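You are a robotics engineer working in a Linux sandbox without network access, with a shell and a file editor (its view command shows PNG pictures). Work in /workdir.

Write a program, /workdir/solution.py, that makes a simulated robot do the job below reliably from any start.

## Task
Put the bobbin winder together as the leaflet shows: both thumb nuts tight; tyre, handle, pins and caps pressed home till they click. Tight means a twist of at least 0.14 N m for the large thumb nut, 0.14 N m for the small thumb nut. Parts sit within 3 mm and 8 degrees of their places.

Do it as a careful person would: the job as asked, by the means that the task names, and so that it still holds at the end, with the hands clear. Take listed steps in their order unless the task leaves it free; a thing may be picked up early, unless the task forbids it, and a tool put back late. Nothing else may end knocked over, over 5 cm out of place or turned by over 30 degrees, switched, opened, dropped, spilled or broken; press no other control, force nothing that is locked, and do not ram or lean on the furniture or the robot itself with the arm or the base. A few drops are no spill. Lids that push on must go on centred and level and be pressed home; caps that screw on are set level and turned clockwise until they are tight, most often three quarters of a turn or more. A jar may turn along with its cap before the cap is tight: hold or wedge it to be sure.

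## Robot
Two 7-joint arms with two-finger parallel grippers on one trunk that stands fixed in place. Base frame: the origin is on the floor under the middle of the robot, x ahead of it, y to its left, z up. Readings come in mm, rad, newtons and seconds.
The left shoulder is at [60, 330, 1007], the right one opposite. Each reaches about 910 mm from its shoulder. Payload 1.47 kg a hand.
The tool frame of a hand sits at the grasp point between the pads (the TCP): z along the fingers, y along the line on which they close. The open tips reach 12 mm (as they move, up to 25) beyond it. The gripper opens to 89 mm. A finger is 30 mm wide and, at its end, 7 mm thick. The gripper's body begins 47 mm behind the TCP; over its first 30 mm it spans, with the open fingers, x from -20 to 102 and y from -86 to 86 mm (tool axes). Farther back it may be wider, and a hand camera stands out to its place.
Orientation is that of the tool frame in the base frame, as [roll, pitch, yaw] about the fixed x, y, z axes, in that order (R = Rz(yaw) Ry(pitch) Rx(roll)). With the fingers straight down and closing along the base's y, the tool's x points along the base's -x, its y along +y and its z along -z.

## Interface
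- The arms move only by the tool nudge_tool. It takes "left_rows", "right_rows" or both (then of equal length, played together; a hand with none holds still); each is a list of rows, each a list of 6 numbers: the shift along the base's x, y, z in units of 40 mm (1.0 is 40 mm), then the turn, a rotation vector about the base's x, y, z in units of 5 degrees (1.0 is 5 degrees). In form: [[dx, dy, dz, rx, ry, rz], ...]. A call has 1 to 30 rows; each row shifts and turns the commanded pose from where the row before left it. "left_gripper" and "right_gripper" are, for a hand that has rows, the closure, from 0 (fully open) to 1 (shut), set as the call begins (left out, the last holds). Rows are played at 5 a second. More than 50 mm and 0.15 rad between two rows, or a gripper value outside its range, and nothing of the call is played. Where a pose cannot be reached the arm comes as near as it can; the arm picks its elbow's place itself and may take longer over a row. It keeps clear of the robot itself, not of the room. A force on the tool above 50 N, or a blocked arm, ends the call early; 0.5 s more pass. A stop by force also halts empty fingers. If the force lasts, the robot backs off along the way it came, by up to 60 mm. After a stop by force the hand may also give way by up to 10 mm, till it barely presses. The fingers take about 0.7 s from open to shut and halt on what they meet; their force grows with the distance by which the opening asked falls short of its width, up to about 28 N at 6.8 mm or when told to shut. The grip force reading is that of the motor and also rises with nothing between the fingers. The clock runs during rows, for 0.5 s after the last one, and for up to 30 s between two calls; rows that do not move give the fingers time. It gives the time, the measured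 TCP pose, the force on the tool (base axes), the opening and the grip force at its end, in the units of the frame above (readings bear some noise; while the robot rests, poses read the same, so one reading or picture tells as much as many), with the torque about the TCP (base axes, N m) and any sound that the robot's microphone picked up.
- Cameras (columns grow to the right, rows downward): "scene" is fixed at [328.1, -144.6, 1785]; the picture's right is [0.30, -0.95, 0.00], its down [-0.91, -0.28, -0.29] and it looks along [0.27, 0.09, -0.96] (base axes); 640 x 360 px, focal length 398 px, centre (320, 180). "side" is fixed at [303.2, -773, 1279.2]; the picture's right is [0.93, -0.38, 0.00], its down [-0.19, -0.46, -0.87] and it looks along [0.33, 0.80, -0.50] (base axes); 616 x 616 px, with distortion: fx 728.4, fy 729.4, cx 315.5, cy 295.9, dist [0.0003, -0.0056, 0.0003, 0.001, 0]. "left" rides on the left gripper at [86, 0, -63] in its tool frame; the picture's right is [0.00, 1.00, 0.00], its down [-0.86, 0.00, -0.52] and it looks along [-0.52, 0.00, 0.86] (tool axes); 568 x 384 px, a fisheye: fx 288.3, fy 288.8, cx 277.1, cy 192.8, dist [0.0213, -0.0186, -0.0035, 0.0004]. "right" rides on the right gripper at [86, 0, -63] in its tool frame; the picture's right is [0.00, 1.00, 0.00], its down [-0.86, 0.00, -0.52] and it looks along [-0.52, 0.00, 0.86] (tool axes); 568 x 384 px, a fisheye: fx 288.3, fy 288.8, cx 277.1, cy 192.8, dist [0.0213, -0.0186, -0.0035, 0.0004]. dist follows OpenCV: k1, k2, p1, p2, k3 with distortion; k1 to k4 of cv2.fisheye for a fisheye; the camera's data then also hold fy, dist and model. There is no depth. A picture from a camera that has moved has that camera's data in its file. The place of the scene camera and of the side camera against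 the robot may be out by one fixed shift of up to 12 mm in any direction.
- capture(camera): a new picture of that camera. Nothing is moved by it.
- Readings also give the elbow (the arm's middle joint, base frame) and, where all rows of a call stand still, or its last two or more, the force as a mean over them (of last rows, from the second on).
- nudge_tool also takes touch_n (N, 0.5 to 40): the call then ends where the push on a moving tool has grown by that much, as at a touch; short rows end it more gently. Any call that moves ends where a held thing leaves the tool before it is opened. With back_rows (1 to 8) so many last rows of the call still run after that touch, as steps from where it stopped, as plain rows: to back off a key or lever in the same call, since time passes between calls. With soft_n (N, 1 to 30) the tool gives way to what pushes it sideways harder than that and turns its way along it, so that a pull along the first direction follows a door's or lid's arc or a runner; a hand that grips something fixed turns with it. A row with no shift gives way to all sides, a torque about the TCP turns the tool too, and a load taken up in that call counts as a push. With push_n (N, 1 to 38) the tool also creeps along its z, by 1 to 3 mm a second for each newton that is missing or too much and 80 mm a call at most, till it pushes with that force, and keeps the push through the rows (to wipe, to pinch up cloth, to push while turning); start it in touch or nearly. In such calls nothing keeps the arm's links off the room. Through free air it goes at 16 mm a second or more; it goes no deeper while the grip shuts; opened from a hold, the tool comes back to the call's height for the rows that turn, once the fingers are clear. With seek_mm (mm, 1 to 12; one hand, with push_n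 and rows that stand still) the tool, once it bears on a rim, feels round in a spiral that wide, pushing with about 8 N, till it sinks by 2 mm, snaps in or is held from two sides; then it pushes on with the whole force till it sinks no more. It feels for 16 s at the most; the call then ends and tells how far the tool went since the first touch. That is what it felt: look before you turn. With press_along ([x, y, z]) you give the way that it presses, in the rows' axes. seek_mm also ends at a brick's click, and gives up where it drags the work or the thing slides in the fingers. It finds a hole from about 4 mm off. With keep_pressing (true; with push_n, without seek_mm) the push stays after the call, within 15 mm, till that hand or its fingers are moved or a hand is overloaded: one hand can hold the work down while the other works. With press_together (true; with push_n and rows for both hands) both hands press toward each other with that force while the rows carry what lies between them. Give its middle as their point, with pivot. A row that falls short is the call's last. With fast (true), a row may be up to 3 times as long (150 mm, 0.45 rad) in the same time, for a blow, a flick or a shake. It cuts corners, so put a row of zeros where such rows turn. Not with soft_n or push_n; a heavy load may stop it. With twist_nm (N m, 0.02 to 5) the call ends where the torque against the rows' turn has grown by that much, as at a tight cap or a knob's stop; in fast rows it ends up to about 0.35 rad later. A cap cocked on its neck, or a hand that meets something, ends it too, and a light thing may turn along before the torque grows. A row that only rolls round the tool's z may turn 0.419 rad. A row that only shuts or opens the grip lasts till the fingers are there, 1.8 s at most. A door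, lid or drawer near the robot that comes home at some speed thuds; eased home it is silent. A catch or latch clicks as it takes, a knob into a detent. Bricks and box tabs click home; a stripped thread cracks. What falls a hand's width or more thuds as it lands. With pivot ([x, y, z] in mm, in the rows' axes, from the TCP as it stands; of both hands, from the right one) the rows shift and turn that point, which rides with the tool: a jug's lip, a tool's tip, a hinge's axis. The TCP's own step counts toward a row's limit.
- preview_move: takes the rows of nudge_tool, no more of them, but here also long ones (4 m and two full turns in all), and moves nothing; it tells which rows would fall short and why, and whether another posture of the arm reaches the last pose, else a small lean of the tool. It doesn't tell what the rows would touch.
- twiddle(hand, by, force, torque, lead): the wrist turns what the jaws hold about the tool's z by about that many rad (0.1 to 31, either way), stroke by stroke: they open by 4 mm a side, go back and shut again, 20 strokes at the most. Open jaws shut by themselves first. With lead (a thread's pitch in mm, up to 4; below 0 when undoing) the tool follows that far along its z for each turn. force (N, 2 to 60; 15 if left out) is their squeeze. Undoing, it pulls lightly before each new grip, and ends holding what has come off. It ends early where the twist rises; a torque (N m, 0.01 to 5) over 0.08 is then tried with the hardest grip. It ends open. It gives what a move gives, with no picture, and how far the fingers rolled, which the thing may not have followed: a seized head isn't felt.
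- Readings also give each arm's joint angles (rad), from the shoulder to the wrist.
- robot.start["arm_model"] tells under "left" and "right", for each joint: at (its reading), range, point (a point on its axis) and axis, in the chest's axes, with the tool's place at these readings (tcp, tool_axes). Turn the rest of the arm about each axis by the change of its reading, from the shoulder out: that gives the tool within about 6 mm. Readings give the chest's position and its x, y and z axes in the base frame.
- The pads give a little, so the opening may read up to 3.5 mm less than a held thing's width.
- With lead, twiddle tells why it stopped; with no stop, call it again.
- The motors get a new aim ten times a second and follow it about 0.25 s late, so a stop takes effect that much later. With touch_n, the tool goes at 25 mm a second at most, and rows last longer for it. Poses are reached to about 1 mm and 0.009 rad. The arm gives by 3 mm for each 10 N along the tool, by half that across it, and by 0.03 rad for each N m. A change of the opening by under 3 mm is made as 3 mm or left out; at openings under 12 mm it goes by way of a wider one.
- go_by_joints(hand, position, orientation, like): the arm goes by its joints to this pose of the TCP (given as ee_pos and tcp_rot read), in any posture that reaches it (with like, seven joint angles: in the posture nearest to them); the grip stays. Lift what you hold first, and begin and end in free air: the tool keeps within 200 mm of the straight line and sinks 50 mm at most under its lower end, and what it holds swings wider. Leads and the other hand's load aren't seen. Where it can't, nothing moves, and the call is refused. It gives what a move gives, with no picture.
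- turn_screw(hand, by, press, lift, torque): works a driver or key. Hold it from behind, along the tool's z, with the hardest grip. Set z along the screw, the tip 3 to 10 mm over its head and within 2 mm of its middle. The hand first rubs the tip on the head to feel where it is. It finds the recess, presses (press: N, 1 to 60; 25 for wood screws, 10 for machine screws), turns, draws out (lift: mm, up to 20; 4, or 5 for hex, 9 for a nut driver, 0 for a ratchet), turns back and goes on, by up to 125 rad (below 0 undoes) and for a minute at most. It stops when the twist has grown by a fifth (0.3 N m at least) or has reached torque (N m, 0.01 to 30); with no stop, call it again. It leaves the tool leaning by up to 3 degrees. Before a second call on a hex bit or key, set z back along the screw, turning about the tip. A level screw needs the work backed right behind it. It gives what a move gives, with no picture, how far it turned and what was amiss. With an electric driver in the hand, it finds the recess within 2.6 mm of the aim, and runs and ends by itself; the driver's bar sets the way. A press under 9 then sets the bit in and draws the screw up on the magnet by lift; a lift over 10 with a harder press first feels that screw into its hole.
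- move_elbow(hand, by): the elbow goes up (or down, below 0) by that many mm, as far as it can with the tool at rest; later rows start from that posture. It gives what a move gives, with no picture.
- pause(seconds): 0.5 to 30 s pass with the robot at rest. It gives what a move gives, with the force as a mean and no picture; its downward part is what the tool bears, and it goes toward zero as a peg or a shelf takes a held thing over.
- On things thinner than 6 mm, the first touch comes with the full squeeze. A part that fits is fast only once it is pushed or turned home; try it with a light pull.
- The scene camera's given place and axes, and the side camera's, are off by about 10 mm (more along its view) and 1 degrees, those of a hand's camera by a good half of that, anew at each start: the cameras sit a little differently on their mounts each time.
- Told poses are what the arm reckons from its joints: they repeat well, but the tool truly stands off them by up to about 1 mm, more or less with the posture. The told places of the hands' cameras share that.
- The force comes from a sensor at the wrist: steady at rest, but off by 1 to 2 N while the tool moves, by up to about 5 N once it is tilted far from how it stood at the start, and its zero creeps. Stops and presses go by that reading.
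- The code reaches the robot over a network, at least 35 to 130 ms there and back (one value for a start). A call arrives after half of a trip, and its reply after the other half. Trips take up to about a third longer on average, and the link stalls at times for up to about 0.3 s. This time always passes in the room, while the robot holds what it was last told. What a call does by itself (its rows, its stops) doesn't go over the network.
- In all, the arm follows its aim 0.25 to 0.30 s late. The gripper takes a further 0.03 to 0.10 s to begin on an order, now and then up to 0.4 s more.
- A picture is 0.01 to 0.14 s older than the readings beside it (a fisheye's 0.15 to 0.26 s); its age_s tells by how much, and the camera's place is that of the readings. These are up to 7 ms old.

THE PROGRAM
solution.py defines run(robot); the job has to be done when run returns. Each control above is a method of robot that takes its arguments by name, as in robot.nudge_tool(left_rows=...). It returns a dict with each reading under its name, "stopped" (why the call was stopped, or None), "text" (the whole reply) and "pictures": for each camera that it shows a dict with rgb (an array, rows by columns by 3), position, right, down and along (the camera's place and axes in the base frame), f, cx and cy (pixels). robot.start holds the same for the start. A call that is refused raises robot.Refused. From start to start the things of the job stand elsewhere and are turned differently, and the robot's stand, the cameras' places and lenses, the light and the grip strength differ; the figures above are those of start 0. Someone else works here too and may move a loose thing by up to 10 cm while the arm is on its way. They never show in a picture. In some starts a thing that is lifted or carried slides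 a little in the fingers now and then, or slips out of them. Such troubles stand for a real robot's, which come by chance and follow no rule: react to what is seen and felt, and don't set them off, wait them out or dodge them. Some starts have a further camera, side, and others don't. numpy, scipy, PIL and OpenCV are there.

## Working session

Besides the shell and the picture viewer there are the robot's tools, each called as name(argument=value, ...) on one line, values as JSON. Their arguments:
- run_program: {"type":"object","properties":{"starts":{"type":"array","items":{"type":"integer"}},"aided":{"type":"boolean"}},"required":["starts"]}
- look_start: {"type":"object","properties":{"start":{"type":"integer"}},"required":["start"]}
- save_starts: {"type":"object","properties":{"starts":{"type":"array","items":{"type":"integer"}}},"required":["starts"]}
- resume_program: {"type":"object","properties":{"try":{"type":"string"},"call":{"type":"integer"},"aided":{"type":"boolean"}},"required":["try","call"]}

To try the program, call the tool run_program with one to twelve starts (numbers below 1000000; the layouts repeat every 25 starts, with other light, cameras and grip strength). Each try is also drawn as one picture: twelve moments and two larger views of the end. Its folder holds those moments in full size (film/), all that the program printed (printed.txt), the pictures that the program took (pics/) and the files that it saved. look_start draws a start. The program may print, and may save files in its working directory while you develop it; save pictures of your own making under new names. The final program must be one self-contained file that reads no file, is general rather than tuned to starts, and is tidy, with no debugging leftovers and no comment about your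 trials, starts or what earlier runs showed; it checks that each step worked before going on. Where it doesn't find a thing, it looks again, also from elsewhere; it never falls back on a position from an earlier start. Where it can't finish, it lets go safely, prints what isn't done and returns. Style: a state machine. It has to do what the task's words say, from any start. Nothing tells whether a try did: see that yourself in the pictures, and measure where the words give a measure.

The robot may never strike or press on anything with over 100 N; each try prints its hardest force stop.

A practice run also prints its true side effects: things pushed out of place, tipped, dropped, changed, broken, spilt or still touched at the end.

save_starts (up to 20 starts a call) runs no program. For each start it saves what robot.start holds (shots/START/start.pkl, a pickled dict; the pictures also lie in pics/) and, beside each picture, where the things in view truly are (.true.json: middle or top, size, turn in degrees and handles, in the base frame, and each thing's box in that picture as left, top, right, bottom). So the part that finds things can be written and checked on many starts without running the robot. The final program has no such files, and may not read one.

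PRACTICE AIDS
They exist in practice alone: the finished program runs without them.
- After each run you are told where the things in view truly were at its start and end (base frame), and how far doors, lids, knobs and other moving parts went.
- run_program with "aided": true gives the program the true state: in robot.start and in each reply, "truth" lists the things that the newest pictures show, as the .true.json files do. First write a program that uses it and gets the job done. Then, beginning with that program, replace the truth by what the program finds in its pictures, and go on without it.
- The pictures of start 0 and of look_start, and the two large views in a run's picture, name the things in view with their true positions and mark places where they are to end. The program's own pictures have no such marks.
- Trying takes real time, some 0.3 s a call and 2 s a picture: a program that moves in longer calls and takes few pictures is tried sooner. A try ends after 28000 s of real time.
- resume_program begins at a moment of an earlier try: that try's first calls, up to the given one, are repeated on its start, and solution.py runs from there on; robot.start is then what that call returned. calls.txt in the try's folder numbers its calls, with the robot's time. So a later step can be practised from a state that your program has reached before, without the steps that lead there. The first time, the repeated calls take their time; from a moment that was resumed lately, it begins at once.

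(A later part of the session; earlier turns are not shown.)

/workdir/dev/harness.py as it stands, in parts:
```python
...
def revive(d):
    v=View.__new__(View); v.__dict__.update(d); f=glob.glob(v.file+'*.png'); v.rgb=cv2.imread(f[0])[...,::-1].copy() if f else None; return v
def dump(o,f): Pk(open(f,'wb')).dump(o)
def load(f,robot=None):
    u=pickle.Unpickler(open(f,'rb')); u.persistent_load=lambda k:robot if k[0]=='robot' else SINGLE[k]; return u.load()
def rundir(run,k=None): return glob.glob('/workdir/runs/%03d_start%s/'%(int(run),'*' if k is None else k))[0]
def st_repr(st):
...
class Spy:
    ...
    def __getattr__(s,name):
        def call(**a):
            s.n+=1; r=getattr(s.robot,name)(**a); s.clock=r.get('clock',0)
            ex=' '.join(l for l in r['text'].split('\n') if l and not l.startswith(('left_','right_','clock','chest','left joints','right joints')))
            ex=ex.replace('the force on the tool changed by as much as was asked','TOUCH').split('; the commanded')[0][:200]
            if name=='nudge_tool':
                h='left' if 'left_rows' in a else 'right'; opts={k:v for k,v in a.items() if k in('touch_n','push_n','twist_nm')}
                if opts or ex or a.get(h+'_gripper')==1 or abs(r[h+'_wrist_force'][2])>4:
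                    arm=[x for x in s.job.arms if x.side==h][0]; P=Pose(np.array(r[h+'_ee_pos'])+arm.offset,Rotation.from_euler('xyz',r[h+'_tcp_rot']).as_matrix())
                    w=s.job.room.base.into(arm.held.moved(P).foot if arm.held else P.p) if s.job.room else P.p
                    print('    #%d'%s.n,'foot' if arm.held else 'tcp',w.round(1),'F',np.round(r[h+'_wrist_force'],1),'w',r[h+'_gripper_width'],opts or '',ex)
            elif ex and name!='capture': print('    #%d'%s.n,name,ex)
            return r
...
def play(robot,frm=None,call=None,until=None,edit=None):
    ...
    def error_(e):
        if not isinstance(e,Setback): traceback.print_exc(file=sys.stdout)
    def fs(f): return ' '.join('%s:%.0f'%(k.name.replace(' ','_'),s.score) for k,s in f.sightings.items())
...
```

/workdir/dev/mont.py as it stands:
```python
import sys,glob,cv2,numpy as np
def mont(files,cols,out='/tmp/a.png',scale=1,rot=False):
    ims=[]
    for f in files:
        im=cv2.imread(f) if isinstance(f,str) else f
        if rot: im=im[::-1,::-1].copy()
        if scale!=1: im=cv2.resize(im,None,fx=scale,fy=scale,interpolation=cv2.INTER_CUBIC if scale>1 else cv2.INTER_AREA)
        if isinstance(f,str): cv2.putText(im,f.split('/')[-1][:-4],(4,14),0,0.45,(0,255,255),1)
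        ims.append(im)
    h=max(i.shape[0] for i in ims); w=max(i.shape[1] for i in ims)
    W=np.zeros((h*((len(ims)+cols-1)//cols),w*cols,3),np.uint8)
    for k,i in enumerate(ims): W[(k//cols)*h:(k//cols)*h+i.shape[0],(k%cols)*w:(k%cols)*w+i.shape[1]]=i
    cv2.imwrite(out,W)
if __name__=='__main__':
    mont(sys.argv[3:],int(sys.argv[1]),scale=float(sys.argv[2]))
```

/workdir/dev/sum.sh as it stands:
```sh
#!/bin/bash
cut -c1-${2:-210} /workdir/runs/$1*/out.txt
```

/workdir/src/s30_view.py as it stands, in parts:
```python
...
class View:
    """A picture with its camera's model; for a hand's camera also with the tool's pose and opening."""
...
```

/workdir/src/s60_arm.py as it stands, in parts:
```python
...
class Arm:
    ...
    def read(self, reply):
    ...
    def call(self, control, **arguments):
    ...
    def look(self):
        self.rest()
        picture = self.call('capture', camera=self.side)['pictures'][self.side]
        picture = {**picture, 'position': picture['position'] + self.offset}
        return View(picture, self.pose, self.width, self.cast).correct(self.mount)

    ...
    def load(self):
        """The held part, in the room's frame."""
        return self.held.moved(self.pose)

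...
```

```bash
cd /workdir && dev/sum.sh 017 | head -80; cat src/s35_base.py
```

```text
CALIBRATE #0 spacer t=0 cpu=0
    #2 tcp [ 400.   479.5 1022.1] F [ 0.1 -0.2 -0.3] w 0.0  
    #4 tcp [ 399.9 -480.  1022.2] F [0.2 0.  0.2] w 0.0  
Traceback (most recent call last):
  File "/workdir/src/s80_job.py", line 51, in run
    state = getattr(self, state.name.lower())()
  File "/workdir/src/s80_job.py", line 159, in calibrate
    self.calibrate_camera(self.use(arm))
    ~~~~~~~~~~~~~~~~~~~~~^^^^^^^^^^^^^^^
  File "/workdir/src/s80_job.py", line 173, in calibrate_camera
    base = self.locate_base(arm, arm.joints.shoulder[2] - 250 + np.array([0, -30, 30, -60, 60, -90]))
  File "/workdir/src/s80_job.py", line 167, in locate_base
    base = search_base(arm.look(), heights)
                       ~~~~~~~~^^
  File "/workdir/dev/harness.py", line 50, in looking
    def looking(a): v=look(a); v.file=os.getcwd()+'/pics/%03d_'%spy.n; return v
                      ~~~~^^^
  File "/workdir/src/s60_arm.py", line 113, in look
    picture = self.call('capture', camera=self.side)['pictures'][self.side]
              ~~~~~~~~~^^^^^^^^^^^^^^^^^^^^^^^^^^^^^
  File "/workdir/src/s60_arm.py", line 46, in call
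    self.read(reply)
    ~~~~~~~~~^^^^^^^
  File "/workdir/src/s60_arm.py", line 35, in read
    self.pose = Pose(value('ee_pos') + self.offset, Rotation.from_euler('xyz', value('tcp_rot')).as_matrix())
                     ~~~~~^^^^^^^^^^
  File "/workdir/src/s60_arm.py", line 33, in value
    return np.array(reply[f'{self.side}_{name}'], float)
                    ~~~~~^^^^^^^^^^^^^^^^^^^^^^^
KeyError: 'left_ee_pos'
Setback in CALIBRATE: 'left_ee_pos'
RECOVER #7 spacer t=0 cpu=0
CALIBRATE #7 spacer t=0 cpu=0
Traceback (most recent call last):
  File "/workdir/src/s80_job.py", line 51, in run
    state = getattr(self, state.name.lower())()
  File "/workdir/src/s80_job.py", line 159, in calibrate
    self.calibrate_camera(self.use(arm))
    ~~~~~~~~~~~~~~~~~~~~~^^^^^^^^^^^^^^^
  File "/workdir/src/s80_job.py", line 173, in calibrate_camera
    base = self.locate_base(arm, arm.joints.shoulder[2] - 250 + np.array([0, -30, 30, -60, 60, -90]))
  File "/workdir/src/s80_job.py", line 167, in locate_base
    base = search_base(arm.look(), heights)
                       ~~~~~~~~^^
  File "/workdir/dev/harness.py", line 50, in looking
    def looking(a): v=look(a); v.file=os.getcwd()+'/pics/%03d_'%spy.n; return v
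                      ~~~~^^^
  File "/workdir/src/s60_arm.py", line 113, in look
    picture = self.call('capture', camera=self.side)['pictures'][self.side]
              ~~~~~~~~~^^^^^^^^^^^^^^^^^^^^^^^^^^^^^
  File "/workdir/src/s60_arm.py", line 46, in call
    self.read(reply)
    ~~~~~~~~~^^^^^^^
  File "/workdir/src/s60_arm.py", line 35, in read
    self.pose = Pose(value('ee_pos') + self.offset, Rotation.from_euler('xyz', value('tcp_rot')).as_matrix())
                     ~~~~~^^^^^^^^^^
  File "/workdir/src/s60_arm.py", line 33, in value
    return np.array(reply[f'{self.side}_{name}'], float)
                    ~~~~~^^^^^^^^^^^^^^^^^^^^^^^
KeyError: 'left_ee_pos'
Setback in CALIBRATE: 'left_ee_pos'
RECOVER #11 spacer t=0 cpu=0
CALIBRATE #11 spacer t=0 cpu=0
Traceback (most recent call last):
  File "/workdir/src/s80_job.py", line 51, in run
    state = getattr(self, state.name.lower())()
  File "/workdir/src/s80_job.py", line 159, in calibrate
    self.calibrate_camera(self.use(arm))
    ~~~~~~~~~~~~~~~~~~~~~^^^^^^^^^^^^^^^
  File "/workdir/src/s80_job.py", line 173, in calibrate_camera
    base = self.locate_base(arm, arm.joints.shoulder[2] - 250 + np.array([0, -30, 30, -60, 60, -90]))
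  File "/workdir/src/s80_job.py", line 167, in locate_base
    base = search_base(arm.look(), heights)
                       ~~~~~~~~^^
  File "/workdir/dev/harness.py", line 50, in looking
    def looking(a): v=look(a); v.file=os.getcwd()+'/pics/%03d_'%spy.n; return v
                      ~~~~^^^
  File "/workdir/src/s60_arm.py", line 113, in look
    picture = self.call('capture', camera=self.side)['pictures'][self.side]
              ~~~~~~~~~^^^^^^^^^^^^^^^^^^^^^^^^^^^^^
from s30_view import *
# ----------------------------------------------------------------------------
# The winder's base: its gold line tells where a camera is
# ----------------------------------------------------------------------------

BASE_HALF = np.array([60.0, 120.0])
BASE_THICK = 16.0
LINE_HALF = np.array([53.8, 113.73])


def gold_line():
    """Points along the straight stretches of the line, and their tangents, in the frame of the base's top."""
    points, tangents = [], []
    for axis, count in ((0, 22), (1, 46)):
        along = np.eye(3)[axis]
        for side in (1, -1):
            spots = np.linspace(-1, 1, count)[:, None] * (LINE_HALF[axis] - 9) * along
            points.append(spots + side * LINE_HALF[1 - axis] * np.eye(3)[1 - axis])
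            tangents.append(np.tile(along, (count, 1)))
    return np.concatenate(points), np.concatenate(tangents)


LINE_POINTS, LINE_TANGENTS = gold_line()


def disc_kernel(radius):
    return cv2.getStructuringElement(cv2.MORPH_ELLIPSE, (2 * int(radius) + 1,) * 2)


def goldness(rgb):
    tone = np.log(rgb.astype(np.float32) + 25)
    return tone[..., 0] + tone[..., 1] - 1.5 * tone[..., 2]


def ground_grid(x_range, y_range, z, cell):
    """Points of a level grid; rows run along x, columns along y."""
    x, y = np.arange(*x_range, cell), np.arange(*y_range, cell)
    return np.stack(np.broadcast_arrays(x[:, None], y[None, :], float(z)), -1)


def trace_line(view, base, reach, eye=None):
    """Finds the line near where it is expected: which points were found, their pixel places and normals."""
    points = base.out(LINE_POINTS)
    uv = view.project(points, eye)
    along = unit(view.project(points + LINE_TANGENTS @ base.rot.T, eye) - uv)
    normals = np.c_[-along[:, 1], along[:, 0]]
    steps = np.arange(-reach - 4, reach + 4.1, 0.5)
    lines = uv[:, None] + normals[:, None] * steps[:, None]
    gold = goldness(view.rgb)
    value = sum(sample(gold, lines + shift * along[:, None]) for shift in (-2, 0, 2)) / 3
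    value = ndimage.gaussian_filter1d(value, 1.5, axis=1)
    ridge = value[:, 8:-8] - np.maximum(value[:, :-16], value[:, 16:])
    rows, peak = np.arange(len(uv)), ridge.argmax(1) + 8
    before, here, after = (value[rows, peak + k] for k in (-1, 0, 1))
    fine = np.clip(0.5 * (before - after) / np.minimum(before - 2 * here + after, -1e-9), -1, 1)
    found = uv + normals * (steps[peak] + 0.5 * fine)[:, None]
    good = (ridge.max(1) > 0.13) & (sample(view.usable(), found[None])[0] == 255)
    return good, found[good], normals[good]


def line_misses(view, base, eye, traced):
    good, found, normals = traced
    return ((view.project(base.out(LINE_POINTS[good]), eye) - found) * normals).sum(1)


def base_in_view(view, base, reaches=(9, 4, 2), sure=(1.5, 0.25)):
    """The base's pose as this one view sees it, and on how many points of the line that rests."""
    shift, pivot = np.zeros(6), view.eye.p

    def moved(x):
        return base.turned(turn(x[3:]), pivot).shifted(x[:3])

    misses = np.zeros(0)
    for reach in reaches:
        traced = trace_line(view, moved(shift), reach)
        softness = 0.1 * reach
        shift = least_squares(lambda x: np.r_[line_misses(view, moved(x), view.eye, traced) / softness,
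                                              x / np.repeat(sure, 3)], shift, loss='cauchy', max_nfev=12).x
        misses = line_misses(view, moved(shift), view.eye, traced)
    return moved(shift), int((np.abs(misses) < 0.4).sum())


def base_guesses(view, z):
    """The likeliest poses of the base's top at this height, by how well the line stands out there."""
    cell, middle = 3.0, 45
    x, y, _ = view.eye.p
    grid = ground_grid((x - 380, x + 380), (y - 450, y + 450), z, cell)
    uv = view.project(grid)
    gold = cv2.GaussianBlur(goldness(view.rgb), (0, 0), 0.7)
    ridge = cv2.morphologyEx(gold, cv2.MORPH_TOPHAT, np.ones((7, 7), np.uint8))
    ridge = cv2.dilate(ridge * (cv2.erode(view.usable(), disc_kernel(4)) > 0), np.ones((3, 3), np.uint8))
    votes = cv2.GaussianBlur(np.clip(sample(ridge, uv) - 0.1, 0, 0.12), (0, 0), 1.0)
    guesses = []
    for yaw in range(-90, 90, 2):
        masks = np.zeros((2, 2 * middle + 1, 2 * middle + 1), np.float32)
        for mask, size, thickness in ((masks[0], 1.0, 1), (masks[1], 0.85, -1)):
            outline = (rectangle(size * LINE_HALF) @ turn([0, 0, yaw]).T)[:, 1::-1] / cell + middle
            cv2.drawContours(mask, [np.round(outline).astype(np.int32)], 0, 1.0, thickness)
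            mask /= mask.sum()
        score = cv2.filter2D(votes, -1, masks[0] - masks[1], borderType=cv2.BORDER_CONSTANT)
        spot = np.unravel_index(score.argmax(), score.shape)
        guesses.append((score[spot], Pose(grid[spot], turn([0, 0, yaw]))))
    return [pose for _, pose in sorted(guesses, key=lambda guess: -guess[0])[:4]]


def levelled(base, spot=(0, 0)):
    """The level pose that has this spot of the base in the same place."""
    rot, spot = turn([0, 0, heading(base.rot[:, 0])]), np.r_[spot, 0]
    return Pose(base.out(spot) - rot @ spot, rot)


def search_base(view, heights):
    """The base's pose from one view that shows most of it, or None; it may be half a turn off."""
    for z in heights:
        fits = [base_in_view(view, guess, (8, 5, 3, 2), (8.0, 0.6)) for guess in base_guesses(view, z)]
        base, count = max(fits, key=lambda fit: fit[1])
        if count > 0.5 * len(LINE_POINTS):
            return levelled(base)
    return None


def faced(base, views):
    """The base's pose, turned by half a turn if the posts and sockets are seen that way round."""
    def evidence(pose):
        centres = {spot: pose.out([*spot, shape.height / 2]) for spot, shape in FIXTURES.items()}
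        return sum(refine(FIXTURES[spot], [Patch(view, centre, 35) for view in views], Fit(centre, UP),
                          spread=(1, 1, 1), lean=0.5).evidence for spot, centre in centres.items())

    return max(base, base.turned(turn([0, 0, 180]), base.p), key=evidence)


def calibrate(views, base, height=None):
    """The camera's seat on its hand and the base's pose, from views in which the line is seen from many sides.

    The views alone tell the base's height poorly, so it may be given as it was felt.
    """
    def unpack(x):
        return Pose(x[:3], turn(x[3:6])), Pose(x[6:9], turn([0, 0, x[9]]))

    x = np.r_[np.zeros(6), base.p, heading(base.rot[:, 0])]
    for reach in (22, 12, 6, 4):
        seat, base = unpack(x)
        traced = [trace_line(view, base, reach, view.told @ seat) for view in views]

        def misses(y):
            seat, base = unpack(y)
            lines = [line_misses(view, base, view.told @ seat, line) for view, line in zip(views, traced)]
            return np.r_[np.concatenate(lines) / max(0.15 * reach, 0.8), y[:3] / 6, y[3:6] / 0.7]

        x = least_squares(misses, x, loss='cauchy', max_nfev=15).x
    base = unpack(x)[1]
    seen = [base_in_view(view.correct(x[:6]), base, (4, 2, 2), (4, 1.5)) for view in views]
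    pairs = [(view, pose.inverse() @ view.eye) for view, (pose, count) in zip(views, seen) if count > 45]

    def gaps(y):
        seat, base = unpack(y)
        rows = [y[:3] / 6, y[3:6] / 0.7, [0 if height is None else (y[8] - height) / 0.1]]
        for view, eye in pairs:
            told, true = view.told @ seat, base @ eye
            rows += [(told.p - true.p) / 0.4, rotvec_of(told.rot @ true.rot.T) / 0.1]
        return np.concatenate(rows)

    answer = least_squares(gaps, x, loss='soft_l1', f_scale=2.0)
    trusted = len(pairs) >= 4 and np.median(np.abs(answer.fun)) < 1.6
    return answer.x[:6], unpack(answer.x)[1], trusted


def colour_cast(views, base):
    """The hue in which these views show the black of the base."""
    points = base.out(ground_grid((-45, 45), (-105, 105), 0, 5).reshape(-1, 3))
    pixels = [sample(view.rgb, view.project(points)[None])[0][view.shows(points)] for view in views]
    return hue_of(np.median(np.concatenate(pixels), 0))
```

```bash
cd /workdir && head -20 runs/017_start4/calls.txt; ls runs/017_start4/ runs/017_start4/pics | head -30; cat src/s30_view.py
```

```text
1 3.6 s go_by_joints
2 5.0 s nudge_tool
3 8.9 s go_by_joints
4 10.3 s nudge_tool
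5 12.8 s go_by_joints
6 13.9 s pause
7 14.0 s capture
8 16.5 s go_by_joints
9 19.0 s go_by_joints
10 20.1 s pause
11 20.1 s capture
12 22.6 s go_by_joints
13 25.0 s go_by_joints
14 26.1 s pause
15 26.1 s capture
16 28.6 s go_by_joints
17 31.0 s go_by_joints
18 32.1 s pause
19 32.1 s capture
20 34.6 s go_by_joints
runs/017_start4/:
calls.txt
ck
film
film.png
out.txt
pics
printed.txt
solution.py

runs/017_start4/pics:
000_left.json
000_left.png
000_right.json
000_right.png
000_scene.json
000_scene.png
000_side.json
000_side.png
009_left.json
009_left.png
014_left.json
014_left.png
019_left.json
019_left.png
024_left.json
024_left.png
029_left.json
029_left.png
034_left.json
from s25_parts import *
# ----------------------------------------------------------------------------
# Pictures
# ----------------------------------------------------------------------------

OPEN = 88.8
GLARE = 205


def tip_reach(width):
    """How far the finger tips reach beyond the TCP at this opening (the fingers swing on 55 mm links)."""
    return float(np.sqrt(55.0 ** 2 - (35.465 - (OPEN - width) / 2) ** 2) - 30.0)


def box_corners(x, y, z):
    return np.array(list(itertools.product(x, y, z)), float)


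def sample(image, uv):
    """The image at these pixel places (an array of at least two dimensions, then 2)."""
    uv = uv.astype(np.float32)
    flat = uv.reshape(-1, uv.shape[-2], 2)
    values = cv2.remap(image, flat[..., 0], flat[..., 1], cv2.INTER_LINEAR)
    return values.reshape(uv.shape[:-1] + image.shape[2:])


def hue_of(rgb):
    tone = np.log(np.asarray(rgb, np.float32) + 8)
    return tone[..., ::2] - tone[..., 1:2]


class View:
    """A picture with its camera's model; for a hand's camera also with the tool's pose and opening."""

    def __init__(self, picture, tool, width, cast):
        self.rgb = np.ascontiguousarray(picture['rgb'])
        left, _, right = np.linalg.svd(np.array([picture['right'], picture['down'], picture['along']], float).T)
        self.told = self.eye = Pose(np.array(picture['position'], float), left @ right)
        self.focal = np.array([picture['f'], picture.get('fy', picture['f'])])
        self.centre = np.array([picture['cx'], picture['cy']])
        self.fisheye = picture.get('model') == 'fisheye'
        self.dist = np.array(picture['dist'][:4]) if self.fisheye else np.zeros(4)
        self.tool, self.width, self.cast = tool, width, cast
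        self.mask = None

    def correct(self, mount):
        """Applies the camera's true seat: a shift and a rotation vector in its own axes."""
        self.eye = self.told @ Pose(mount[:3], turn(mount[3:]))
        self.mask = None
        return self

    def _bend(self, theta):
        t = theta * theta
        return 1 + t * (self.dist[0] + t * (self.dist[1] + t * (self.dist[2] + t * self.dist[3])))

    def project(self, points, eye=None):
        x = (eye or self.eye).into(points)
        if not self.fisheye:
            return x[..., :2] / np.maximum(x[..., 2:], 1e-3) * self.focal + self.centre
        aside = np.hypot(x[..., 0], x[..., 1]) + 1e-9
        theta = np.minimum(np.arctan2(aside, x[..., 2]), 1.4)
        return x[..., :2] * (theta * self._bend(theta) / aside)[..., None] * self.focal + self.centre

    def usable(self):
        """Where the picture shows the room: inside the lens's circle and beside the fingers."""
        if self.mask is None:
            self.mask = np.zeros(self.rgb.shape[:2], np.uint8)
            self.mask[2:-2, 2:-2] = 255
            if self.fisheye:
                rows, cols = np.indices(self.mask.shape)
                self.mask[np.hypot(cols - self.centre[0], rows - self.centre[1]) > 1.02 * self.focal[0]] = 0
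            if self.tool is not None:
                for block in self._finger_blocks():
                    points = np.concatenate([(block + other) / 2 for other in block])
                    hull = cv2.convexHull(np.round(self.project(self.tool.out(points))).astype(np.int32))
                    cv2.fillConvexPoly(self.mask, hull, 0)
        return self.mask

    def _finger_blocks(self):
        tip, inner = tip_reach(self.width), self.width / 2
        for side in (1, -1):
            yield box_corners((-17, 17), side * (inner + np.array([-0.5, 8.5])), (tip - 42, tip + 0.5))
            yield box_corners((-14, 14), side * (inner + np.array([0, 14])), (tip - 42, tip - 5))
            yield box_corners((-19, 19), side * (inner + np.array([-1, 22])), (tip - 65, tip - 37))
            yield box_corners((-19, 19), side * (inner + np.array([-3, 45])), (tip - 75, tip - 48))

    def shows(self, points):
        uv = self.project(points)
        return sample(self.usable(), uv[None])[0] == 255


class Patch:
    """An undistorted cut-out of a view round a place, with the strength of its edges."""

    def __init__(self, view, centre, half):
        self.view, self.eye = view, view.eye.p
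        distance = norm(centre - self.eye)
        self.scale = float(np.clip(0.85 * distance / view.focal[0], 0.3, 1.0))
        self.focal = distance / self.scale
        along = unit(centre - self.eye)
        right = unit(cross(view.eye.rot[:, 1], along))
        self.axes = np.array([right, cross(along, right), along])
        self.middle = int(half / self.scale)
        grid = (np.arange(2 * self.middle + 1) - self.middle) / self.focal
        rays = along + grid[None, :, None] * right + grid[:, None, None] * self.axes[1]
        uv = view.project(self.eye + rays).astype(np.float32)
        self.rgb = cv2.remap(view.rgb, uv[..., 0], uv[..., 1], cv2.INTER_CUBIC, borderMode=cv2.BORDER_REPLICATE)
        self.valid = cv2.erode(sample(view.usable(), uv), np.ones((3, 3), np.uint8))
        soft = cv2.GaussianBlur(self.rgb.astype(np.float32), (0, 0), 0.9)
        tone = np.log(soft + 25)
        tone += 0.6 * (tone - tone.mean(2, keepdims=True))
        gx, gy = (cv2.Sobel(tone, cv2.CV_32F, *order, scale=0.125) for order in ((1, 0), (0, 1)))
        self.tensor = np.dstack([(gx * gx).mean(2), (gx * gy).mean(2), (gy * gy).mean(2)])

    def project(self, points):
        x = (points - self.eye) @ self.axes.T
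        return x[..., :2] / x[..., 2:] * self.focal + self.middle

    def ignore(self, polygons):
        for corners in polygons:
            for a, b in zip(corners, np.roll(corners, -1, 0)):
                line = np.linspace(a, b, 12)
                line = line[unit(line - self.eye) @ self.axes[2] > 0.5]
                cv2.polylines(self.valid, [np.round(self.project(line)).astype(np.int32)], False, 0, 2)

    def trace(self, points, tangents):
        """Pixel places and normals of edge points, and how a shift of each moves it along its normal (mm/mm)."""
        x = (points - self.eye) @ self.axes.T
        flat = x[:, :2] / x[:, 2:]
        t = tangents @ self.axes.T
        along = unit(t[:, :2] - flat * t[:, 2:])
        normals = np.c_[-along[:, 1], along[:, 0]]
        gain = np.c_[normals, -(normals * flat).sum(1)] @ self.axes * (self.focal * self.scale / x[:, 2:])
        return flat * self.focal + self.middle, normals, gain

    @staticmethod
    def strength(tensor, nx, ny):
        """Contrast across an edge with this normal, less that along it."""
        normal = tensor[..., 0] * nx * nx + 2 * tensor[..., 1] * nx * ny + tensor[..., 2] * ny * ny
        tangent = tensor[..., 0] + tensor[..., 2] - normal
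        return np.maximum(np.sqrt(np.maximum(normal, 0)) - 0.8 * np.sqrt(np.maximum(tangent, 0)), 0)

    @staticmethod
    def belief(strength):
        """From 0 for grain to 1 for a clear edge."""
        return strength ** 2 / (strength ** 2 + 0.035 ** 2)

    @cached_property
    def votes(self):
        """For eight directions of its normal: what an outline gains by passing near each pixel."""
        kernel = np.ones((2 * int(1.2 / self.scale) + 1,) * 2, np.uint8)
        layers = [self.belief(self.strength(self.tensor, cosd(a), sind(a))) for a in 22.5 * np.arange(8)]
        layers = [0.5 * layer + 0.5 * cv2.blur(cv2.dilate(layer, kernel), (3, 3)) for layer in layers]
        return ((np.array(layers) - 0.3) * (self.valid > 0)).astype(np.float32)

    def nearest_edges(self, uv, normals, reach):
        """Offset (mm along the normal) of the best edge within reach of each point, and the belief in it."""
        steps = np.arange(-int(reach / self.scale) - 2, int(reach / self.scale) + 2.1, 0.7)
        steps -= steps.mean()
        line = sample(self.tensor, uv[:, None] + normals[:, None] * steps[:, None])
        value = self.strength(line, normals[:, :1], normals[:, 1:])
        before, here, after = value[:, :-2], value[:, 1:-1], value[:, 2:]
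        offset = (steps[1:-1] + 0.35 * (before - after) / np.minimum(before - 2 * here + after, -1e-9)) * self.scale
        belief = np.where((here >= before) & (here > after), self.belief(here), 0)
        best = (belief * here ** 0.3 * np.exp(-np.minimum((offset / reach) ** 2 * 1.5, 30))).argmax(1)
        rows = np.arange(len(uv))
        return np.clip(offset[rows, best], -2 * reach, 2 * reach), belief[rows, best]


# ----------------------------------------------------------------------------
# Fitting a shape to the edges in some patches
# ----------------------------------------------------------------------------


@dataclass
class Fit:
    centre: np.ndarray
    axis: np.ndarray
    match: float = 0.0      # share of the expected outline that the pictures show
    evidence: float = 0.0   # length of outline found, less a charge for what is missing


def edge_terms(shape, patches, centre, axis, reach):
    """For every usable outline point: offset to the edge, belief, weight, and gains for a shift and a turn."""
    columns = []
    for patch in patches:
        points, tangents, weights = shape.edges(centre, axis, patch.eye)
        uv, normals, gain = patch.trace(points, tangents)
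        offset, belief = patch.nearest_edges(uv, normals, reach)
        weights = weights * (sample(patch.valid, uv[None])[0] == 255)
        slack = np.full(len(uv), max(0.75 * patch.scale, 0.35))
        columns.append((offset, belief, weights, slack, np.c_[gain, cross(points - centre, gain)]))
    return [np.concatenate(column) for column in zip(*columns)]


def judge(shape, patches, centre, axis):
    offset, belief, weights, slack, _ = edge_terms(shape, patches, centre, axis, 1.0)
    found = weights @ (belief * np.exp(-0.5 * (offset / slack) ** 2))
    return Fit(centre, axis, found / (weights.sum() + 10), (found - 0.3 * weights.sum()) / len(patches))


def refine(shape, patches, start, reaches=(2.5, 1.8, 1.2, 1.0, 0.8), spread=(4.0, 4.0, 4.0), lean=15.0, frame=None):
    """Draws the shape onto the nearest edges. spread (mm, in the frame's axes) and lean tell how sure the start is."""
    centre, axis = start.centre, start.axis
    frame = np.eye(3) if frame is None else frame
    for reach in reaches:
        offset, belief, weights, slack, gain = edge_terms(shape, patches, centre, axis, reach)
        sides = np.array(across(axis))
        rows = np.c_[gain[:, :3], gain[:, 3:] @ sides.T]
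        prior = np.zeros((5, 5))
        prior[:3, :3] = frame @ np.diag(np.array(spread) ** -2.0) @ frame.T
        prior[3:, 3:] = np.eye(2) / np.radians(lean) ** 2
        back = np.r_[start.centre - centre, sides @ cross(axis, start.axis)]
        step = np.zeros(5)
        for _ in range(3):
            trust = 0.3 * weights * belief / slack ** 2 / (1 + ((offset - rows @ step) / (0.45 * reach)) ** 2) ** 2
            step = np.linalg.solve(rows.T * trust @ rows + prior, rows.T @ (trust * offset) + prior @ back)
        centre, axis = centre + step[:3], unit(axis + cross(step[3:] @ sides, axis))
    return judge(shape, patches, centre, axis)


def scan(shape, patches, centres, axis):
    """A rough score for the shape at each of these centres, which lie close together."""
    middle, scores = centres.mean(0), 0
    for patch in patches:
        points, tangents, weights = shape.edges(middle, axis, patch.eye)
        uv, normals, _ = patch.trace(points, tangents)
        layer = np.round(np.arctan2(normals[:, 1], normals[:, 0]) * 8 / np.pi).astype(int) % 8
        strides = np.array([1, patch.votes.shape[2]])
        cells = layer * patch.votes[0].size + np.round(uv).astype(int) @ strides
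        shifts = np.round(patch.project(centres) - patch.project(middle)).astype(int) @ strides
        scores = scores + patch.votes.take(shifts[:, None] + cells, mode='clip') @ weights.astype(np.float32)
    return scores


def colour_share(kind, patches, fit):
    """The share of the body's picture that has the colours of its kind."""
    points = place(kind.shape.skin[::max(len(kind.shape.skin) // 400, 1)], fit.centre, fit.axis)
    shares = [np.zeros(1)]
    for patch in patches:
        uv = patch.project(points)[None]
        rgb = sample(patch.rgb, uv)[sample(patch.valid, uv) == 255]
        likeness = [colour.likeness(hue_of(rgb) - patch.view.cast) for colour in kind.colours]
        shares.append(np.max([0.5 * (rgb.min(1) > GLARE)] + likeness, 0))
    return float(np.concatenate(shares).mean())
```

```bash
cd /workdir && cat src/s50_find.py src/s40_kin.py
```

```text
from s45_room import *
# ----------------------------------------------------------------------------
# Finding things on the table
# ----------------------------------------------------------------------------

LEAST_SCORE, CLEAR_SCORE = 5.0, 18.0


class Mosaic:
    """The table from above, put together from many views."""

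    CELL = 2.0

    def __init__(self, views, room):
        x, y, _ = room.base.p
        self.grid = ground_grid((x - 330, x + 260), (y - 720, y + 720), room.table + BOARD_THICK, self.CELL)
        sums, weights = np.zeros(self.grid.shape[:2] + (5,)), np.zeros(self.grid.shape[:2])
        for view in views:
            uv = view.project(self.grid)
            steepness = (view.eye.p[2] - self.grid[..., 2]) / np.linalg.norm(view.eye.p - self.grid, axis=-1)
            shown = (sample(view.usable(), uv) == 255) & (steepness > 0.62)
            nearest = ndimage.distance_transform_edt(~shown, return_distances=False, return_indices=True)
            rgb = sample(cv2.blur(view.rgb, (2, 2)), uv + 0.5)[tuple(nearest)]
            tones = self._tones(rgb)
            oddness = np.linalg.norm(tones - self._tones(cv2.medianBlur(rgb, 23)), axis=2) / 0.2
            soft = cv2.GaussianBlur(tones, (0, 0), 1.0)
            slope = np.linalg.norm(cv2.morphologyEx(soft, cv2.MORPH_GRADIENT, np.ones((3, 3), np.uint8)), axis=2)
            layers = np.dstack([tones[..., :2] - view.cast, np.minimum(oddness, 1.5), slope, rgb.min(2) > GLARE])
            weight = shown * steepness ** 40
            sums += weight[..., None] * layers
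            weights += weight
        sums = (sums / (weights[..., None] + 1e-30)).astype(np.float32)
        self.known, self.hue = weights > 0, sums[..., :2]
        self.oddness, self.slope, self.glare = np.moveaxis(sums[..., 2:], 2, 0)

    @staticmethod
    def _tones(rgb):
        return np.dstack([hue_of(rgb), 0.5 * np.log(rgb.mean(2, dtype=np.float32) + 8)])

    def at(self, image, points):
        return sample(image, ((points[..., :2] - self.grid[0, 0, :2]) / self.CELL)[..., ::-1])

    def covered_by(self, top, half):
        return (np.abs(top.into(self.grid)[..., :2]) < half).all(-1)

    def board(self, side):
        """The top of the board on this side (a mask), or None."""
        wood = cv2.GaussianBlur((Colour.BOARD.likeness(self.hue) * side).astype(np.float32), (0, 0), 1.0)
        rim = np.array([[t, s][::way] for way in (1, -1) for s in (1, -1) for t in np.linspace(-0.9, 0.9, 30)])
        outward = np.trunc(rim)

        def contrast(x, reach):
            top = Pose(np.r_[x[:2], 0], turn([0, 0, x[2]]))
            rings = np.array([np.c_[rim * BOARD_HALF + step * outward, np.zeros(len(rim))] for step in (-reach, reach)])
            inside, outside = self.at(wood, top.out(rings)).mean(1)
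            return inside - outside

        mass = cv2.blur(wood, (int(2 * BOARD_HALF.min() / self.CELL),) * 2, borderType=cv2.BORDER_CONSTANT)
        middle = self.grid[np.unravel_index(mass.argmax(), mass.shape)]
        x = np.r_[middle[:2], 0]
        for reach, turning in ((20, 10), (12, 4), (6, 2), (4, 1), (3, 0.4), (3, 0.2)):
            steps = np.array(list(itertools.product(range(-2, 3), repeat=3))) * [2 * turning, 2 * turning, turning]
            scores = np.array([contrast(x + step, reach) for step in steps])
            x = x + steps[scores > scores.max() - 0.004].mean(0)
        return Pose(np.r_[x[:2], middle[2]], turn([0, 0, x[2]])) if contrast(x, 5) > 0.3 else None

    def top(self, room):
        """Where the table's top is bare, or bears only boards and parts."""
        plates = self.covered_by(room.base, BASE_HALF + 8)
        for top, _ in room.boards:
            plates |= self.covered_by(top, BOARD_HALF + 8)
        around = (cv2.dilate(plates.astype(np.uint8), disc_kernel(20)) > 0) & ~plates & self.known
        bare = np.linalg.norm(self.hue - np.median(self.hue[around], 0), axis=2) < 0.25
        bare &= self.slope < 0.045 + np.median(self.slope[around])
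        top = (plates | (bare | (Colour.RED.likeness(self.hue) > 0.6)) & self.known).astype(np.uint8)
        labels = ndimage.label(cv2.morphologyEx(top, cv2.MORPH_OPEN, disc_kernel(3)))[0]
        top = ndimage.binary_fill_holes(np.isin(labels, labels[plates & (labels > 0)])).astype(np.uint8)
        return cv2.morphologyEx(top, cv2.MORPH_CLOSE, disc_kernel(20)) > 0

    def peaks(self, kind, area):
        """Places in the area that stand out in the colours of this kind."""
        likeness = np.max([0.5 * self.glare] + [colour.likeness(self.hue) for colour in kind.colours], 0)
        plain = kind.shape.radius < 20
        score = likeness * (np.maximum(self.oddness - 0.25, 0) if plain else 1.0) * area
        score = cv2.GaussianBlur(score.astype(np.float32), (0, 0), max(0.5 * kind.shape.radius, 4) / self.CELL)
        tops = (score == cv2.dilate(score, disc_kernel(5))) & (score > 0.025)
        return self.grid[tops][np.argsort(-score[tops])]


def map_room(mosaic, room):
    """Enters the boards, the table's edge and the bulky things; gives the area where parts may lie."""
    aside = room.base.into(mosaic.grid)[..., 1]
    boards = zip((mosaic.board(aside > 0), mosaic.board(aside < 0)), BOARD_PEGS)
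    room.boards = [(top, pegs) for top, pegs in boards if top is not None]
    top = mosaic.top(room)
    room.front = float(np.median(mosaic.grid[top.argmax(0), 0, 0][top.any(0)]))
    beyond = ~top & mosaic.known & (mosaic.grid[..., 0] > room.front + 40)
    beyond = cv2.morphologyEx(beyond.astype(np.uint8), cv2.MORPH_OPEN, disc_kernel(5)) > 0
    depth = ndimage.distance_transform_edt(~top) * mosaic.CELL
    room.bulky = np.c_[mosaic.grid[beyond][:, :2], room.table + np.minimum(6 + 1.9 * depth[beyond], 320)]
    return (cv2.dilate(top.astype(np.uint8), disc_kernel(6)) > 0) & ~beyond


@cache
def attitudes(kind):
    """Directions of the axis in which a loose part of this kind may be found, by families."""
    shape, families = kind.shape, []
    for tilt in shape.rests:
        if kind.reversible and tilt > 91:
            continue
        if 0 < tilt < 180:
            span = 180 if kind.reversible and tilt > 89 else 360
            yaws = np.linspace(0, span, int(np.ceil(np.radians(span) * shape.size / 4)), endpoint=False)
            families.append([level(yaw) * sind(tilt) + UP * cosd(tilt) for yaw in yaws])
        else:
            lean = min(28, np.degrees(np.arctan(BOARD_THICK / shape.radius)))
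            families.append([UP * cosd(tilt)])
            families.append([level(yaw) * sind(lean) + UP * cosd(tilt - lean) for yaw in range(0, 360, 45)])
    return families


def patches_at(views, room, point, half, count=4):
    """Cut-outs from the nearest views, in which the edges of the base and of the boards do not count."""
    showing = [view for view in views if view.shows(point[None])[0]]
    patches = [Patch(view, point, half) for view in sorted(showing, key=lambda view: norm(view.eye.p - point))[:count]]
    for patch in patches:
        patch.ignore(room.rims())
    return patches


@dataclass(eq=False)
class Sighting:
    body: Body
    match: float
    colour: float
    score: float


def unrest(body, ground):
    """By how many mm the body misses lying at rest on the ground, be it too deep or without support."""
    points = body.points()[::5]
    clearance = points[:, 2] - ground.under(points, 2)
    offsets = (points - body.centre - body.shape.balance * body.axis)[:, :2]
    sides = offsets @ np.array([level(a)[:2] for a in range(0, 360, 45)]).T > 2.5
    floating = np.where(sides, clearance[:, None], np.inf).min(0).max()
    return max(floating, -(points[:, 2] - ground.under(points, -4)).min(), 0)


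def sighting(kind, patches, fit, ground, trust):
    """Weighs a fit by its outline, its colour, and by whether the body would rest there."""
    flip = -1 if kind.reversible and fit.axis[2] < 0 else 1
    body = Body(kind.shape, fit.centre, flip * fit.axis, kind)
    colour = colour_share(kind, patches, fit)
    doubt = np.clip(0.22 * (unrest(body, ground) - 1.0), 0, 0.55)
    return Sighting(body, fit.match, colour, trust * (fit.evidence + 6) * min(colour / 0.35, 1) * (1 - doubt))


def laid_flat(shape, fit, table):
    """The nearest pose in which the shape lies on the table, or a whole number of boards above it."""
    tilt = min(shape.rests, key=lambda tilt: abs(tilt - angle(fit.axis, UP)))
    axis = level(heading(fit.axis)) * sind(tilt) + UP * cosd(tilt)
    boards = max(np.round((fit.centre[2] - shape.depth(axis) - table) / BOARD_THICK), 0)
    return Fit(np.r_[fit.centre[:2], table + boards * BOARD_THICK + shape.depth(axis)], axis)


def settle(kind, patches, starts, ground):
    """The best sighting that these rough fits lead to, free or laid flat."""
    found = []
    for start in starts:
        free = refine(kind.shape, patches, start, (2.0, 1.4, 1.0, 0.8))
        flat = refine(kind.shape, patches, laid_flat(kind.shape, free, ground.floor), (1.4, 1.0, 0.8), (3, 3, 0.25), 0.1)
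        found += [sighting(kind, patches, free, ground, 0.9), sighting(kind, patches, flat, ground, 1.0)]
    return max(found, key=lambda seen: seen.score, default=None)


def sight(kind, patches, spot, reach, ground):
    """The best sighting of this kind with its bulk within reach of the spot, or None."""
    shape, steps = kind.shape, np.linspace(-reach, reach, 2 * int(reach / 2) + 1)
    lifts = np.arange(ground.under(spot, -12), ground.under(spot, 12) + 10, 4)[:8]
    shifts = np.array(list(itertools.product(spot[0] + steps, spot[1] + steps, lifts)))

    def rough(axis):
        centres = shifts + UP * shape.depth(axis) - shape.balance * axis * [1, 1, 0]
        scores = scan(shape, patches, centres, axis)
        return Fit(centres[scores.argmax()], axis, evidence=scores.max() / len(patches))

    def best(axes):
        return sorted(map(rough, axes), key=lambda fit: -fit.evidence)

    starts = []
    for family in attitudes(kind):
        fits = best(family)
        starts += fits[:1] + [fit for fit in fits if angle(fit.axis, fits[0].axis) > 120][:1]
    if shape.height > 30:
        for axis in [start.axis for start in starts if abs(start.axis[2]) < 0.6]:
            starts += best(level(heading(axis) + yaw) * sind(angle(axis, UP) + tip) + UP * cosd(angle(axis, UP) + tip)
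                           for yaw in (-3, 0, 3) for tip in (-16, -9, 9, 16))[:1]
    least = max(0.6 * max(start.evidence for start in starts), 2)
    return settle(kind, patches, [start for start in starts if start.evidence > least], ground)


def overlap(first, second):
    """Whether two bodies claim the same room, more than by touching."""
    if norm(first.centre - second.centre) > first.shape.size + second.shape.size:
        return False
    for a, b in ((first, second), (second, first)):
        offsets = a.points()[::11] - b.centre
        along = offsets @ b.axis
        aside = np.sqrt(np.maximum((offsets ** 2).sum(1) - along ** 2, 0))
        if np.mean(aside < b.shape.girth(along, 1.0)) > 0.25:
            return True
    return False


@dataclass(eq=False)
class Find:
    """Something that lies about, with its best sighting as each kind that it might be."""

    sightings: dict
    kind: Kind = None   # what it is taken for

    @property
    def best(self):
        return max(self.sightings.values(), key=lambda seen: seen.score)

    @property
    def body(self):
        return self.sightings.get(self.kind, self.best).body

    def claim(self, kind):
        """How well it passes for this kind: 1 for a clear sighting that no other kind beats."""
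        score = self.sightings[kind].score if kind in self.sightings else 0.0
        return score / max(self.best.score, CLEAR_SCORE)


def gather(sightings, room):
    """Puts sightings of the same thing together, and leaves out those of what is on the base already."""
    finds = []
    for seen in sorted((seen for seen in sightings if seen and seen.score > LEAST_SCORE), key=lambda seen: -seen.score):
        if not any(overlap(body, seen.body) for body in room.mounted()):
            find = next((find for find in finds if overlap(find.best.body, seen.body)), None)
            if find is None:
                finds.append(Find({seen.body.kind: seen}))
            else:
                find.sightings.setdefault(seen.body.kind, seen)
    return finds


def identify(finds, kinds):
    """Shares out the kinds, one for each part that is still loose, in the way that suits the finds best."""
    claims = np.array([[find.claim(kind) for kind in kinds] for find in finds]).reshape(len(finds), len(kinds))
    for find in finds:
        find.kind = None
    for row, col in zip(*linear_sum_assignment(-claims)):
        finds[row].kind = kinds[col] if claims[row, col] > 0 else None


def find_parts(views, mosaic, area, room, kinds):
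    """Looks for these kinds at the most striking places first, and farther down the list for those still wanting."""
    ground = room.relief(room.base.p, np.array([400, 800]), without=room.loose)
    sightings, finds, wanting = [], [], list(dict.fromkeys(kinds))
    for first, last in ((0, 14), (14, 40), (40, 100)):
        for kind in wanting:
            reach = 8 + 0.15 * kind.shape.height
            for spot in mosaic.peaks(kind, area)[first:last]:
                patches = patches_at(views, room, spot, kind.shape.size + abs(kind.shape.balance) + reach + 16)
                if len(patches) > 1:
                    sightings.append(sight(kind, patches, spot, reach, ground))
        finds = gather(sightings, room)
        identify(finds, kinds)
        wanting = [kind for kind in wanting
                   if sum(find.kind is kind and find.claim(kind) > 0.85 for find in finds) < kinds.count(kind)]
    return finds


def find_again(find, views, room, kinds):
    """What close views show where the find was, tried as every kind of a like colour; None if nothing is there."""
    old = find.body
    spot = old.centre + old.shape.balance * old.axis
    ground = room.relief(spot, 150, without=room.loose)
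    alike = [kind for kind in dict.fromkeys(kinds) if kind in find.sightings or set(kind.colours) & set(old.kind.colours)]
    sightings = []
    for kind in alike:
        patches = patches_at(views, room, spot, kind.shape.size + abs(kind.shape.balance) + 30)
        if len(patches) > 1:
            before = [seen.body for seen in find.sightings.values() if seen.body.kind is kind]
            sightings += [sight(kind, patches, spot, 14, ground), settle(kind, patches, before, ground)]
    others = [body for body in room.loose if body is not old]
    fresh = [new for new in gather(sightings, room) if not any(overlap(new.best.body, body) for body in others)]
    return min(fresh, key=lambda new: norm(new.best.body.centre - old.centre) / 4 - new.claim(old.kind) * 10, default=None)


def find_crank(wheel, views, with_handle, offsets):
    """The wheel's crank as it is best seen, at one of these angles from where it was thought to be, and the match."""
    patches = [Patch(view, wheel.centre, 65) for view in views]
    start = across(wheel.axis)[0] if wheel.crank is None else wheel.crank
    shape = HANDLE.shape if with_handle else CRANK_PIN
    fits = []
    for offset in offsets:
        crank = turn(wheel.axis * offset) @ start
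        foot = replace(wheel, crank=crank).crank_pin().foot
        fits.append((crank, judge(shape, patches, foot + wheel.axis * shape.height / 2, wheel.axis).match))
    return max(fits, key=lambda fit: fit[1])


def find_on_post(step, seat, views):
    """The best sighting of the step's part anywhere between its seat and the top of its post."""
    way = step.entry - step.seat
    patches = [Patch(view, seat.centre + UP * way / 2, seat.shape.size + way / 2 + 8) for view in views]
    fits = [refine(seat.shape, patches, Fit(seat.centre + UP * lift, UP), (1.8, 1.2, 1.0, 0.8), (0.7, 0.7, 1.5), 1.0)
            for lift in np.arange(0, way + 2, 2.5)]
    found = [Sighting(replace(seat, centre=fit.centre, axis=fit.axis), fit.match, colour_share(seat.kind, patches, fit),
                      fit.evidence + 6) for fit in fits]
    log('   on post', [(round(s.body.centre[2] - seat.centre[2], 1), round(s.match, 2), round(s.colour, 2)) for s in found[:1] + sorted(found, key=lambda s: -s.score)[:2]])  #DEV
    return max(found, key=lambda seen: seen.score * min(seen.colour / 0.35, 1) * (1.3 if seen is found[0] else 1))
from s10_geom import *
# ----------------------------------------------------------------------------
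# The arm's joints
# ----------------------------------------------------------------------------


def spin(angles, axis):
    """Rotation matrices about the y (1) or z (2) axis, for angles in rad."""
    angles = np.asarray(angles, float)
    i, j = (2, 0) if axis == 1 else (0, 1)
    rot = np.zeros(angles.shape + (3, 3))
    rot[..., axis, axis] = 1
    rot[..., i, i] = rot[..., j, j] = np.cos(angles)
    rot[..., j, i] = np.sin(angles)
    rot[..., i, j] = -np.sin(angles)
    return rot


class Kinematics:
    """Forward and closed-form inverse kinematics of one arm."""

    UPPER = np.array([52.5, 0.0, 293.0])
    FORE = np.array([-77.5, 0.0, 342.5])
    HAND = np.array([-76.0, 0.0, 246.8])
    TOOL = np.diag([-1.0, -1.0, 1.0])
    SPAN = 640.0

    def __init__(self, model, chest):
        self.shoulder = np.array(model['point'][0]) + chest
        self.sense = np.array([np.sign(model['axis'][0][2]), 1.0] * 4)[:7]
        self.limits = np.array(model['range'])

    def azimuth(self, point):
        return heading(point - self.shoulder)

    def stretch(self, p, rot):
        """How far the wrist has to be from the shoulder at least."""
        z = rot[..., 2]
        back = p - self.HAND[2] * z - self.shoulder
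        along = (back * z).sum(-1)
        aside = np.sqrt(np.maximum((back * back).sum(-1) - along ** 2, 0))
        return np.hypot(along, aside + self.HAND[0])

    def forward(self, q):
        """The tool's pose, the elbow and the wrist."""
        a = q * self.sense
        rot = spin(a[0], 2) @ spin(a[1], 1) @ spin(a[2], 2)
        elbow = self.shoulder + rot @ self.UPPER
        rot = rot @ spin(a[3], 1)
        wrist = elbow + rot @ self.FORE
        rot = rot @ spin(a[4], 2) @ spin(a[5], 1)
        return Pose(wrist + rot @ self.HAND, rot @ spin(a[6], 2) @ self.TOOL), elbow, wrist

    def postures(self, pose):
        """Joint angles that reach the pose, with their elbows and wrists."""
        a7 = np.tile(np.radians(np.arange(-166.0, 167.0, 2.0)), 2)
        side = np.repeat([1.0, -1.0], len(a7) // 2)
        r6 = pose.rot @ self.TOOL @ spin(-a7, 2)
        reach = pose.p - r6 @ self.HAND - self.shoulder
        far = np.linalg.norm(reach, axis=1)
        upper, fore = norm(self.UPPER), norm(self.FORE)
        bend = np.arccos(np.clip((far ** 2 - upper ** 2 - fore ** 2) / (2 * upper * fore), -1, 1))
        a4 = bend + np.arctan2(self.UPPER[0], self.UPPER[2]) - np.arctan2(self.FORE[0], self.FORE[2])
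        r4 = spin(a4, 1)
        local = unit(self.UPPER + r4 @ self.FORE)
        local_y = np.broadcast_to(level(90), local.shape)
        local_frame = np.stack([local, local_y, cross(local, local_y)], -1)
        forearm = np.einsum('nij,ni->nj', local_frame, r4[:, :, 2])
        out = unit(reach)
        left = unit(cross(UP, out))
        high = cross(out, left)
        axis6 = r6[:, :, 1]
        c, s = (axis6 * high).sum(1) * forearm[:, 2], -(axis6 * left).sum(1) * forearm[:, 2]
        ratio = -(axis6 * out).sum(1) * forearm[:, 0] / (np.hypot(c, s) + 1e-9)
        swivel = np.arctan2(s, c) + side * np.arccos(np.clip(ratio, -1, 1))
        y = left * np.cos(swivel)[:, None] + high * np.sin(swivel)[:, None]
        r3 = np.stack([out, y, cross(out, y)], -1) @ local_frame.transpose(0, 2, 1)
        wrist = (r3 @ r4).transpose(0, 2, 1) @ r6
        a5 = np.arctan2(-wrist[:, 0, 1], wrist[:, 1, 1])
        a6 = np.arctan2(-wrist[:, 2, 0], wrist[:, 2, 2])
        flip = np.where((r3[:, :2, 2] * out[:, :2]).sum(1) < 0, -1.0, 1.0)
        a1 = np.arctan2(flip * r3[:, 1, 2], flip * r3[:, 0, 2])
        a2 = flip * np.arccos(np.clip(r3[:, 2, 2], -1, 1))
        a3 = np.arctan2(flip * r3[:, 2, 1], -flip * r3[:, 2, 0])
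        q = np.stack([a1, a2, a3, a4, a5, a6, a7], 1) * self.sense
        good = (far < self.SPAN + 6) & (np.abs(ratio) <= 1)
        good &= ((q > self.limits[:, 0] + 0.15) & (q < self.limits[:, 1] - 0.15)).all(1)
        return q[good], (self.shoulder + r3 @ self.UPPER)[good], (self.shoulder + reach)[good], swivel[good]

    def posture(self, pose, floor):
        """The most comfortable posture (elbow up, wrist above the floor) and its strain, or None."""
        q, elbow, wrist, swivel = self.postures(pose)
        if not len(q):
            return None, np.inf
        strain = (wrap(np.degrees(swivel)) / 50) ** 2 + (q[:, 4] / 1.6) ** 2
        strain += (np.maximum(np.abs(q[:, 6]) - 2.2, 0) / 0.5) ** 2 + (np.maximum(0.8 - q[:, 3], 0) / 0.25) ** 2
        strain += 100 * (np.minimum(elbow[:, 2] - 60, wrist[:, 2]) < floor)
        best = int(strain.argmin())
        return (q[best], strain[best]) if strain[best] < 8 else (None, np.inf)
```

```bash
cd /workdir && python - <<'E'
import re
s=open('src/s60_arm.py').read()
s=s.replace("""        picture = self.call('capture', camera=self.side)['pictures'][self.side]""","""        picture = self.robot.capture(camera=self.side)['pictures'][self.side]""")
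open('src/s60_arm.py','w').write(s)
s=open('dev/harness.py').read()
s=s.replace("""def looking(a): v=look(a); v.file=os.getcwd()+'/pics/%03d_'%spy.n; return v""","""os.makedirs('v',exist_ok=True)
    def looking(a): v=look(a); v.file='v/%04d'%spy.n; cv2.imwrite(v.file+'.png',v.rgb[...,::-1]); return v""")
s=s.replace("""v=View.__new__(View); v.__dict__.update(d); f=glob.glob(v.file+'*.png'); v.rgb=cv2.imread(f[0])[...,::-1].copy() if f else None; return v""",
"""v=View.__new__(View); v.__dict__.update(d); f=glob.glob(WHERE[0]+'/../'+v.file+'.png'); v.rgb=cv2.imread(f[0])[...,::-1].copy() if f else None; return v
WHERE=['.']""")
s=s.replace("""def load(f,robot=None):
""","""def load(f,robot=None):
    WHERE[0]=os.path.dirname(os.path.abspath(f))
""")
s=s.replace("s.clock=r.get('clock',0)","s.clock=r.get('clock',s.clock)")
s=s.replace("""        if not isinstance(e,Setback): traceback.print_exc(file=sys.stdout)""","""        if not isinstance(e,Setback): traceback.print_exc(file=sys.stdout); raise SystemExit""")
open('dev/harness.py','w').write(s)
E
```

```text
(no output)
```

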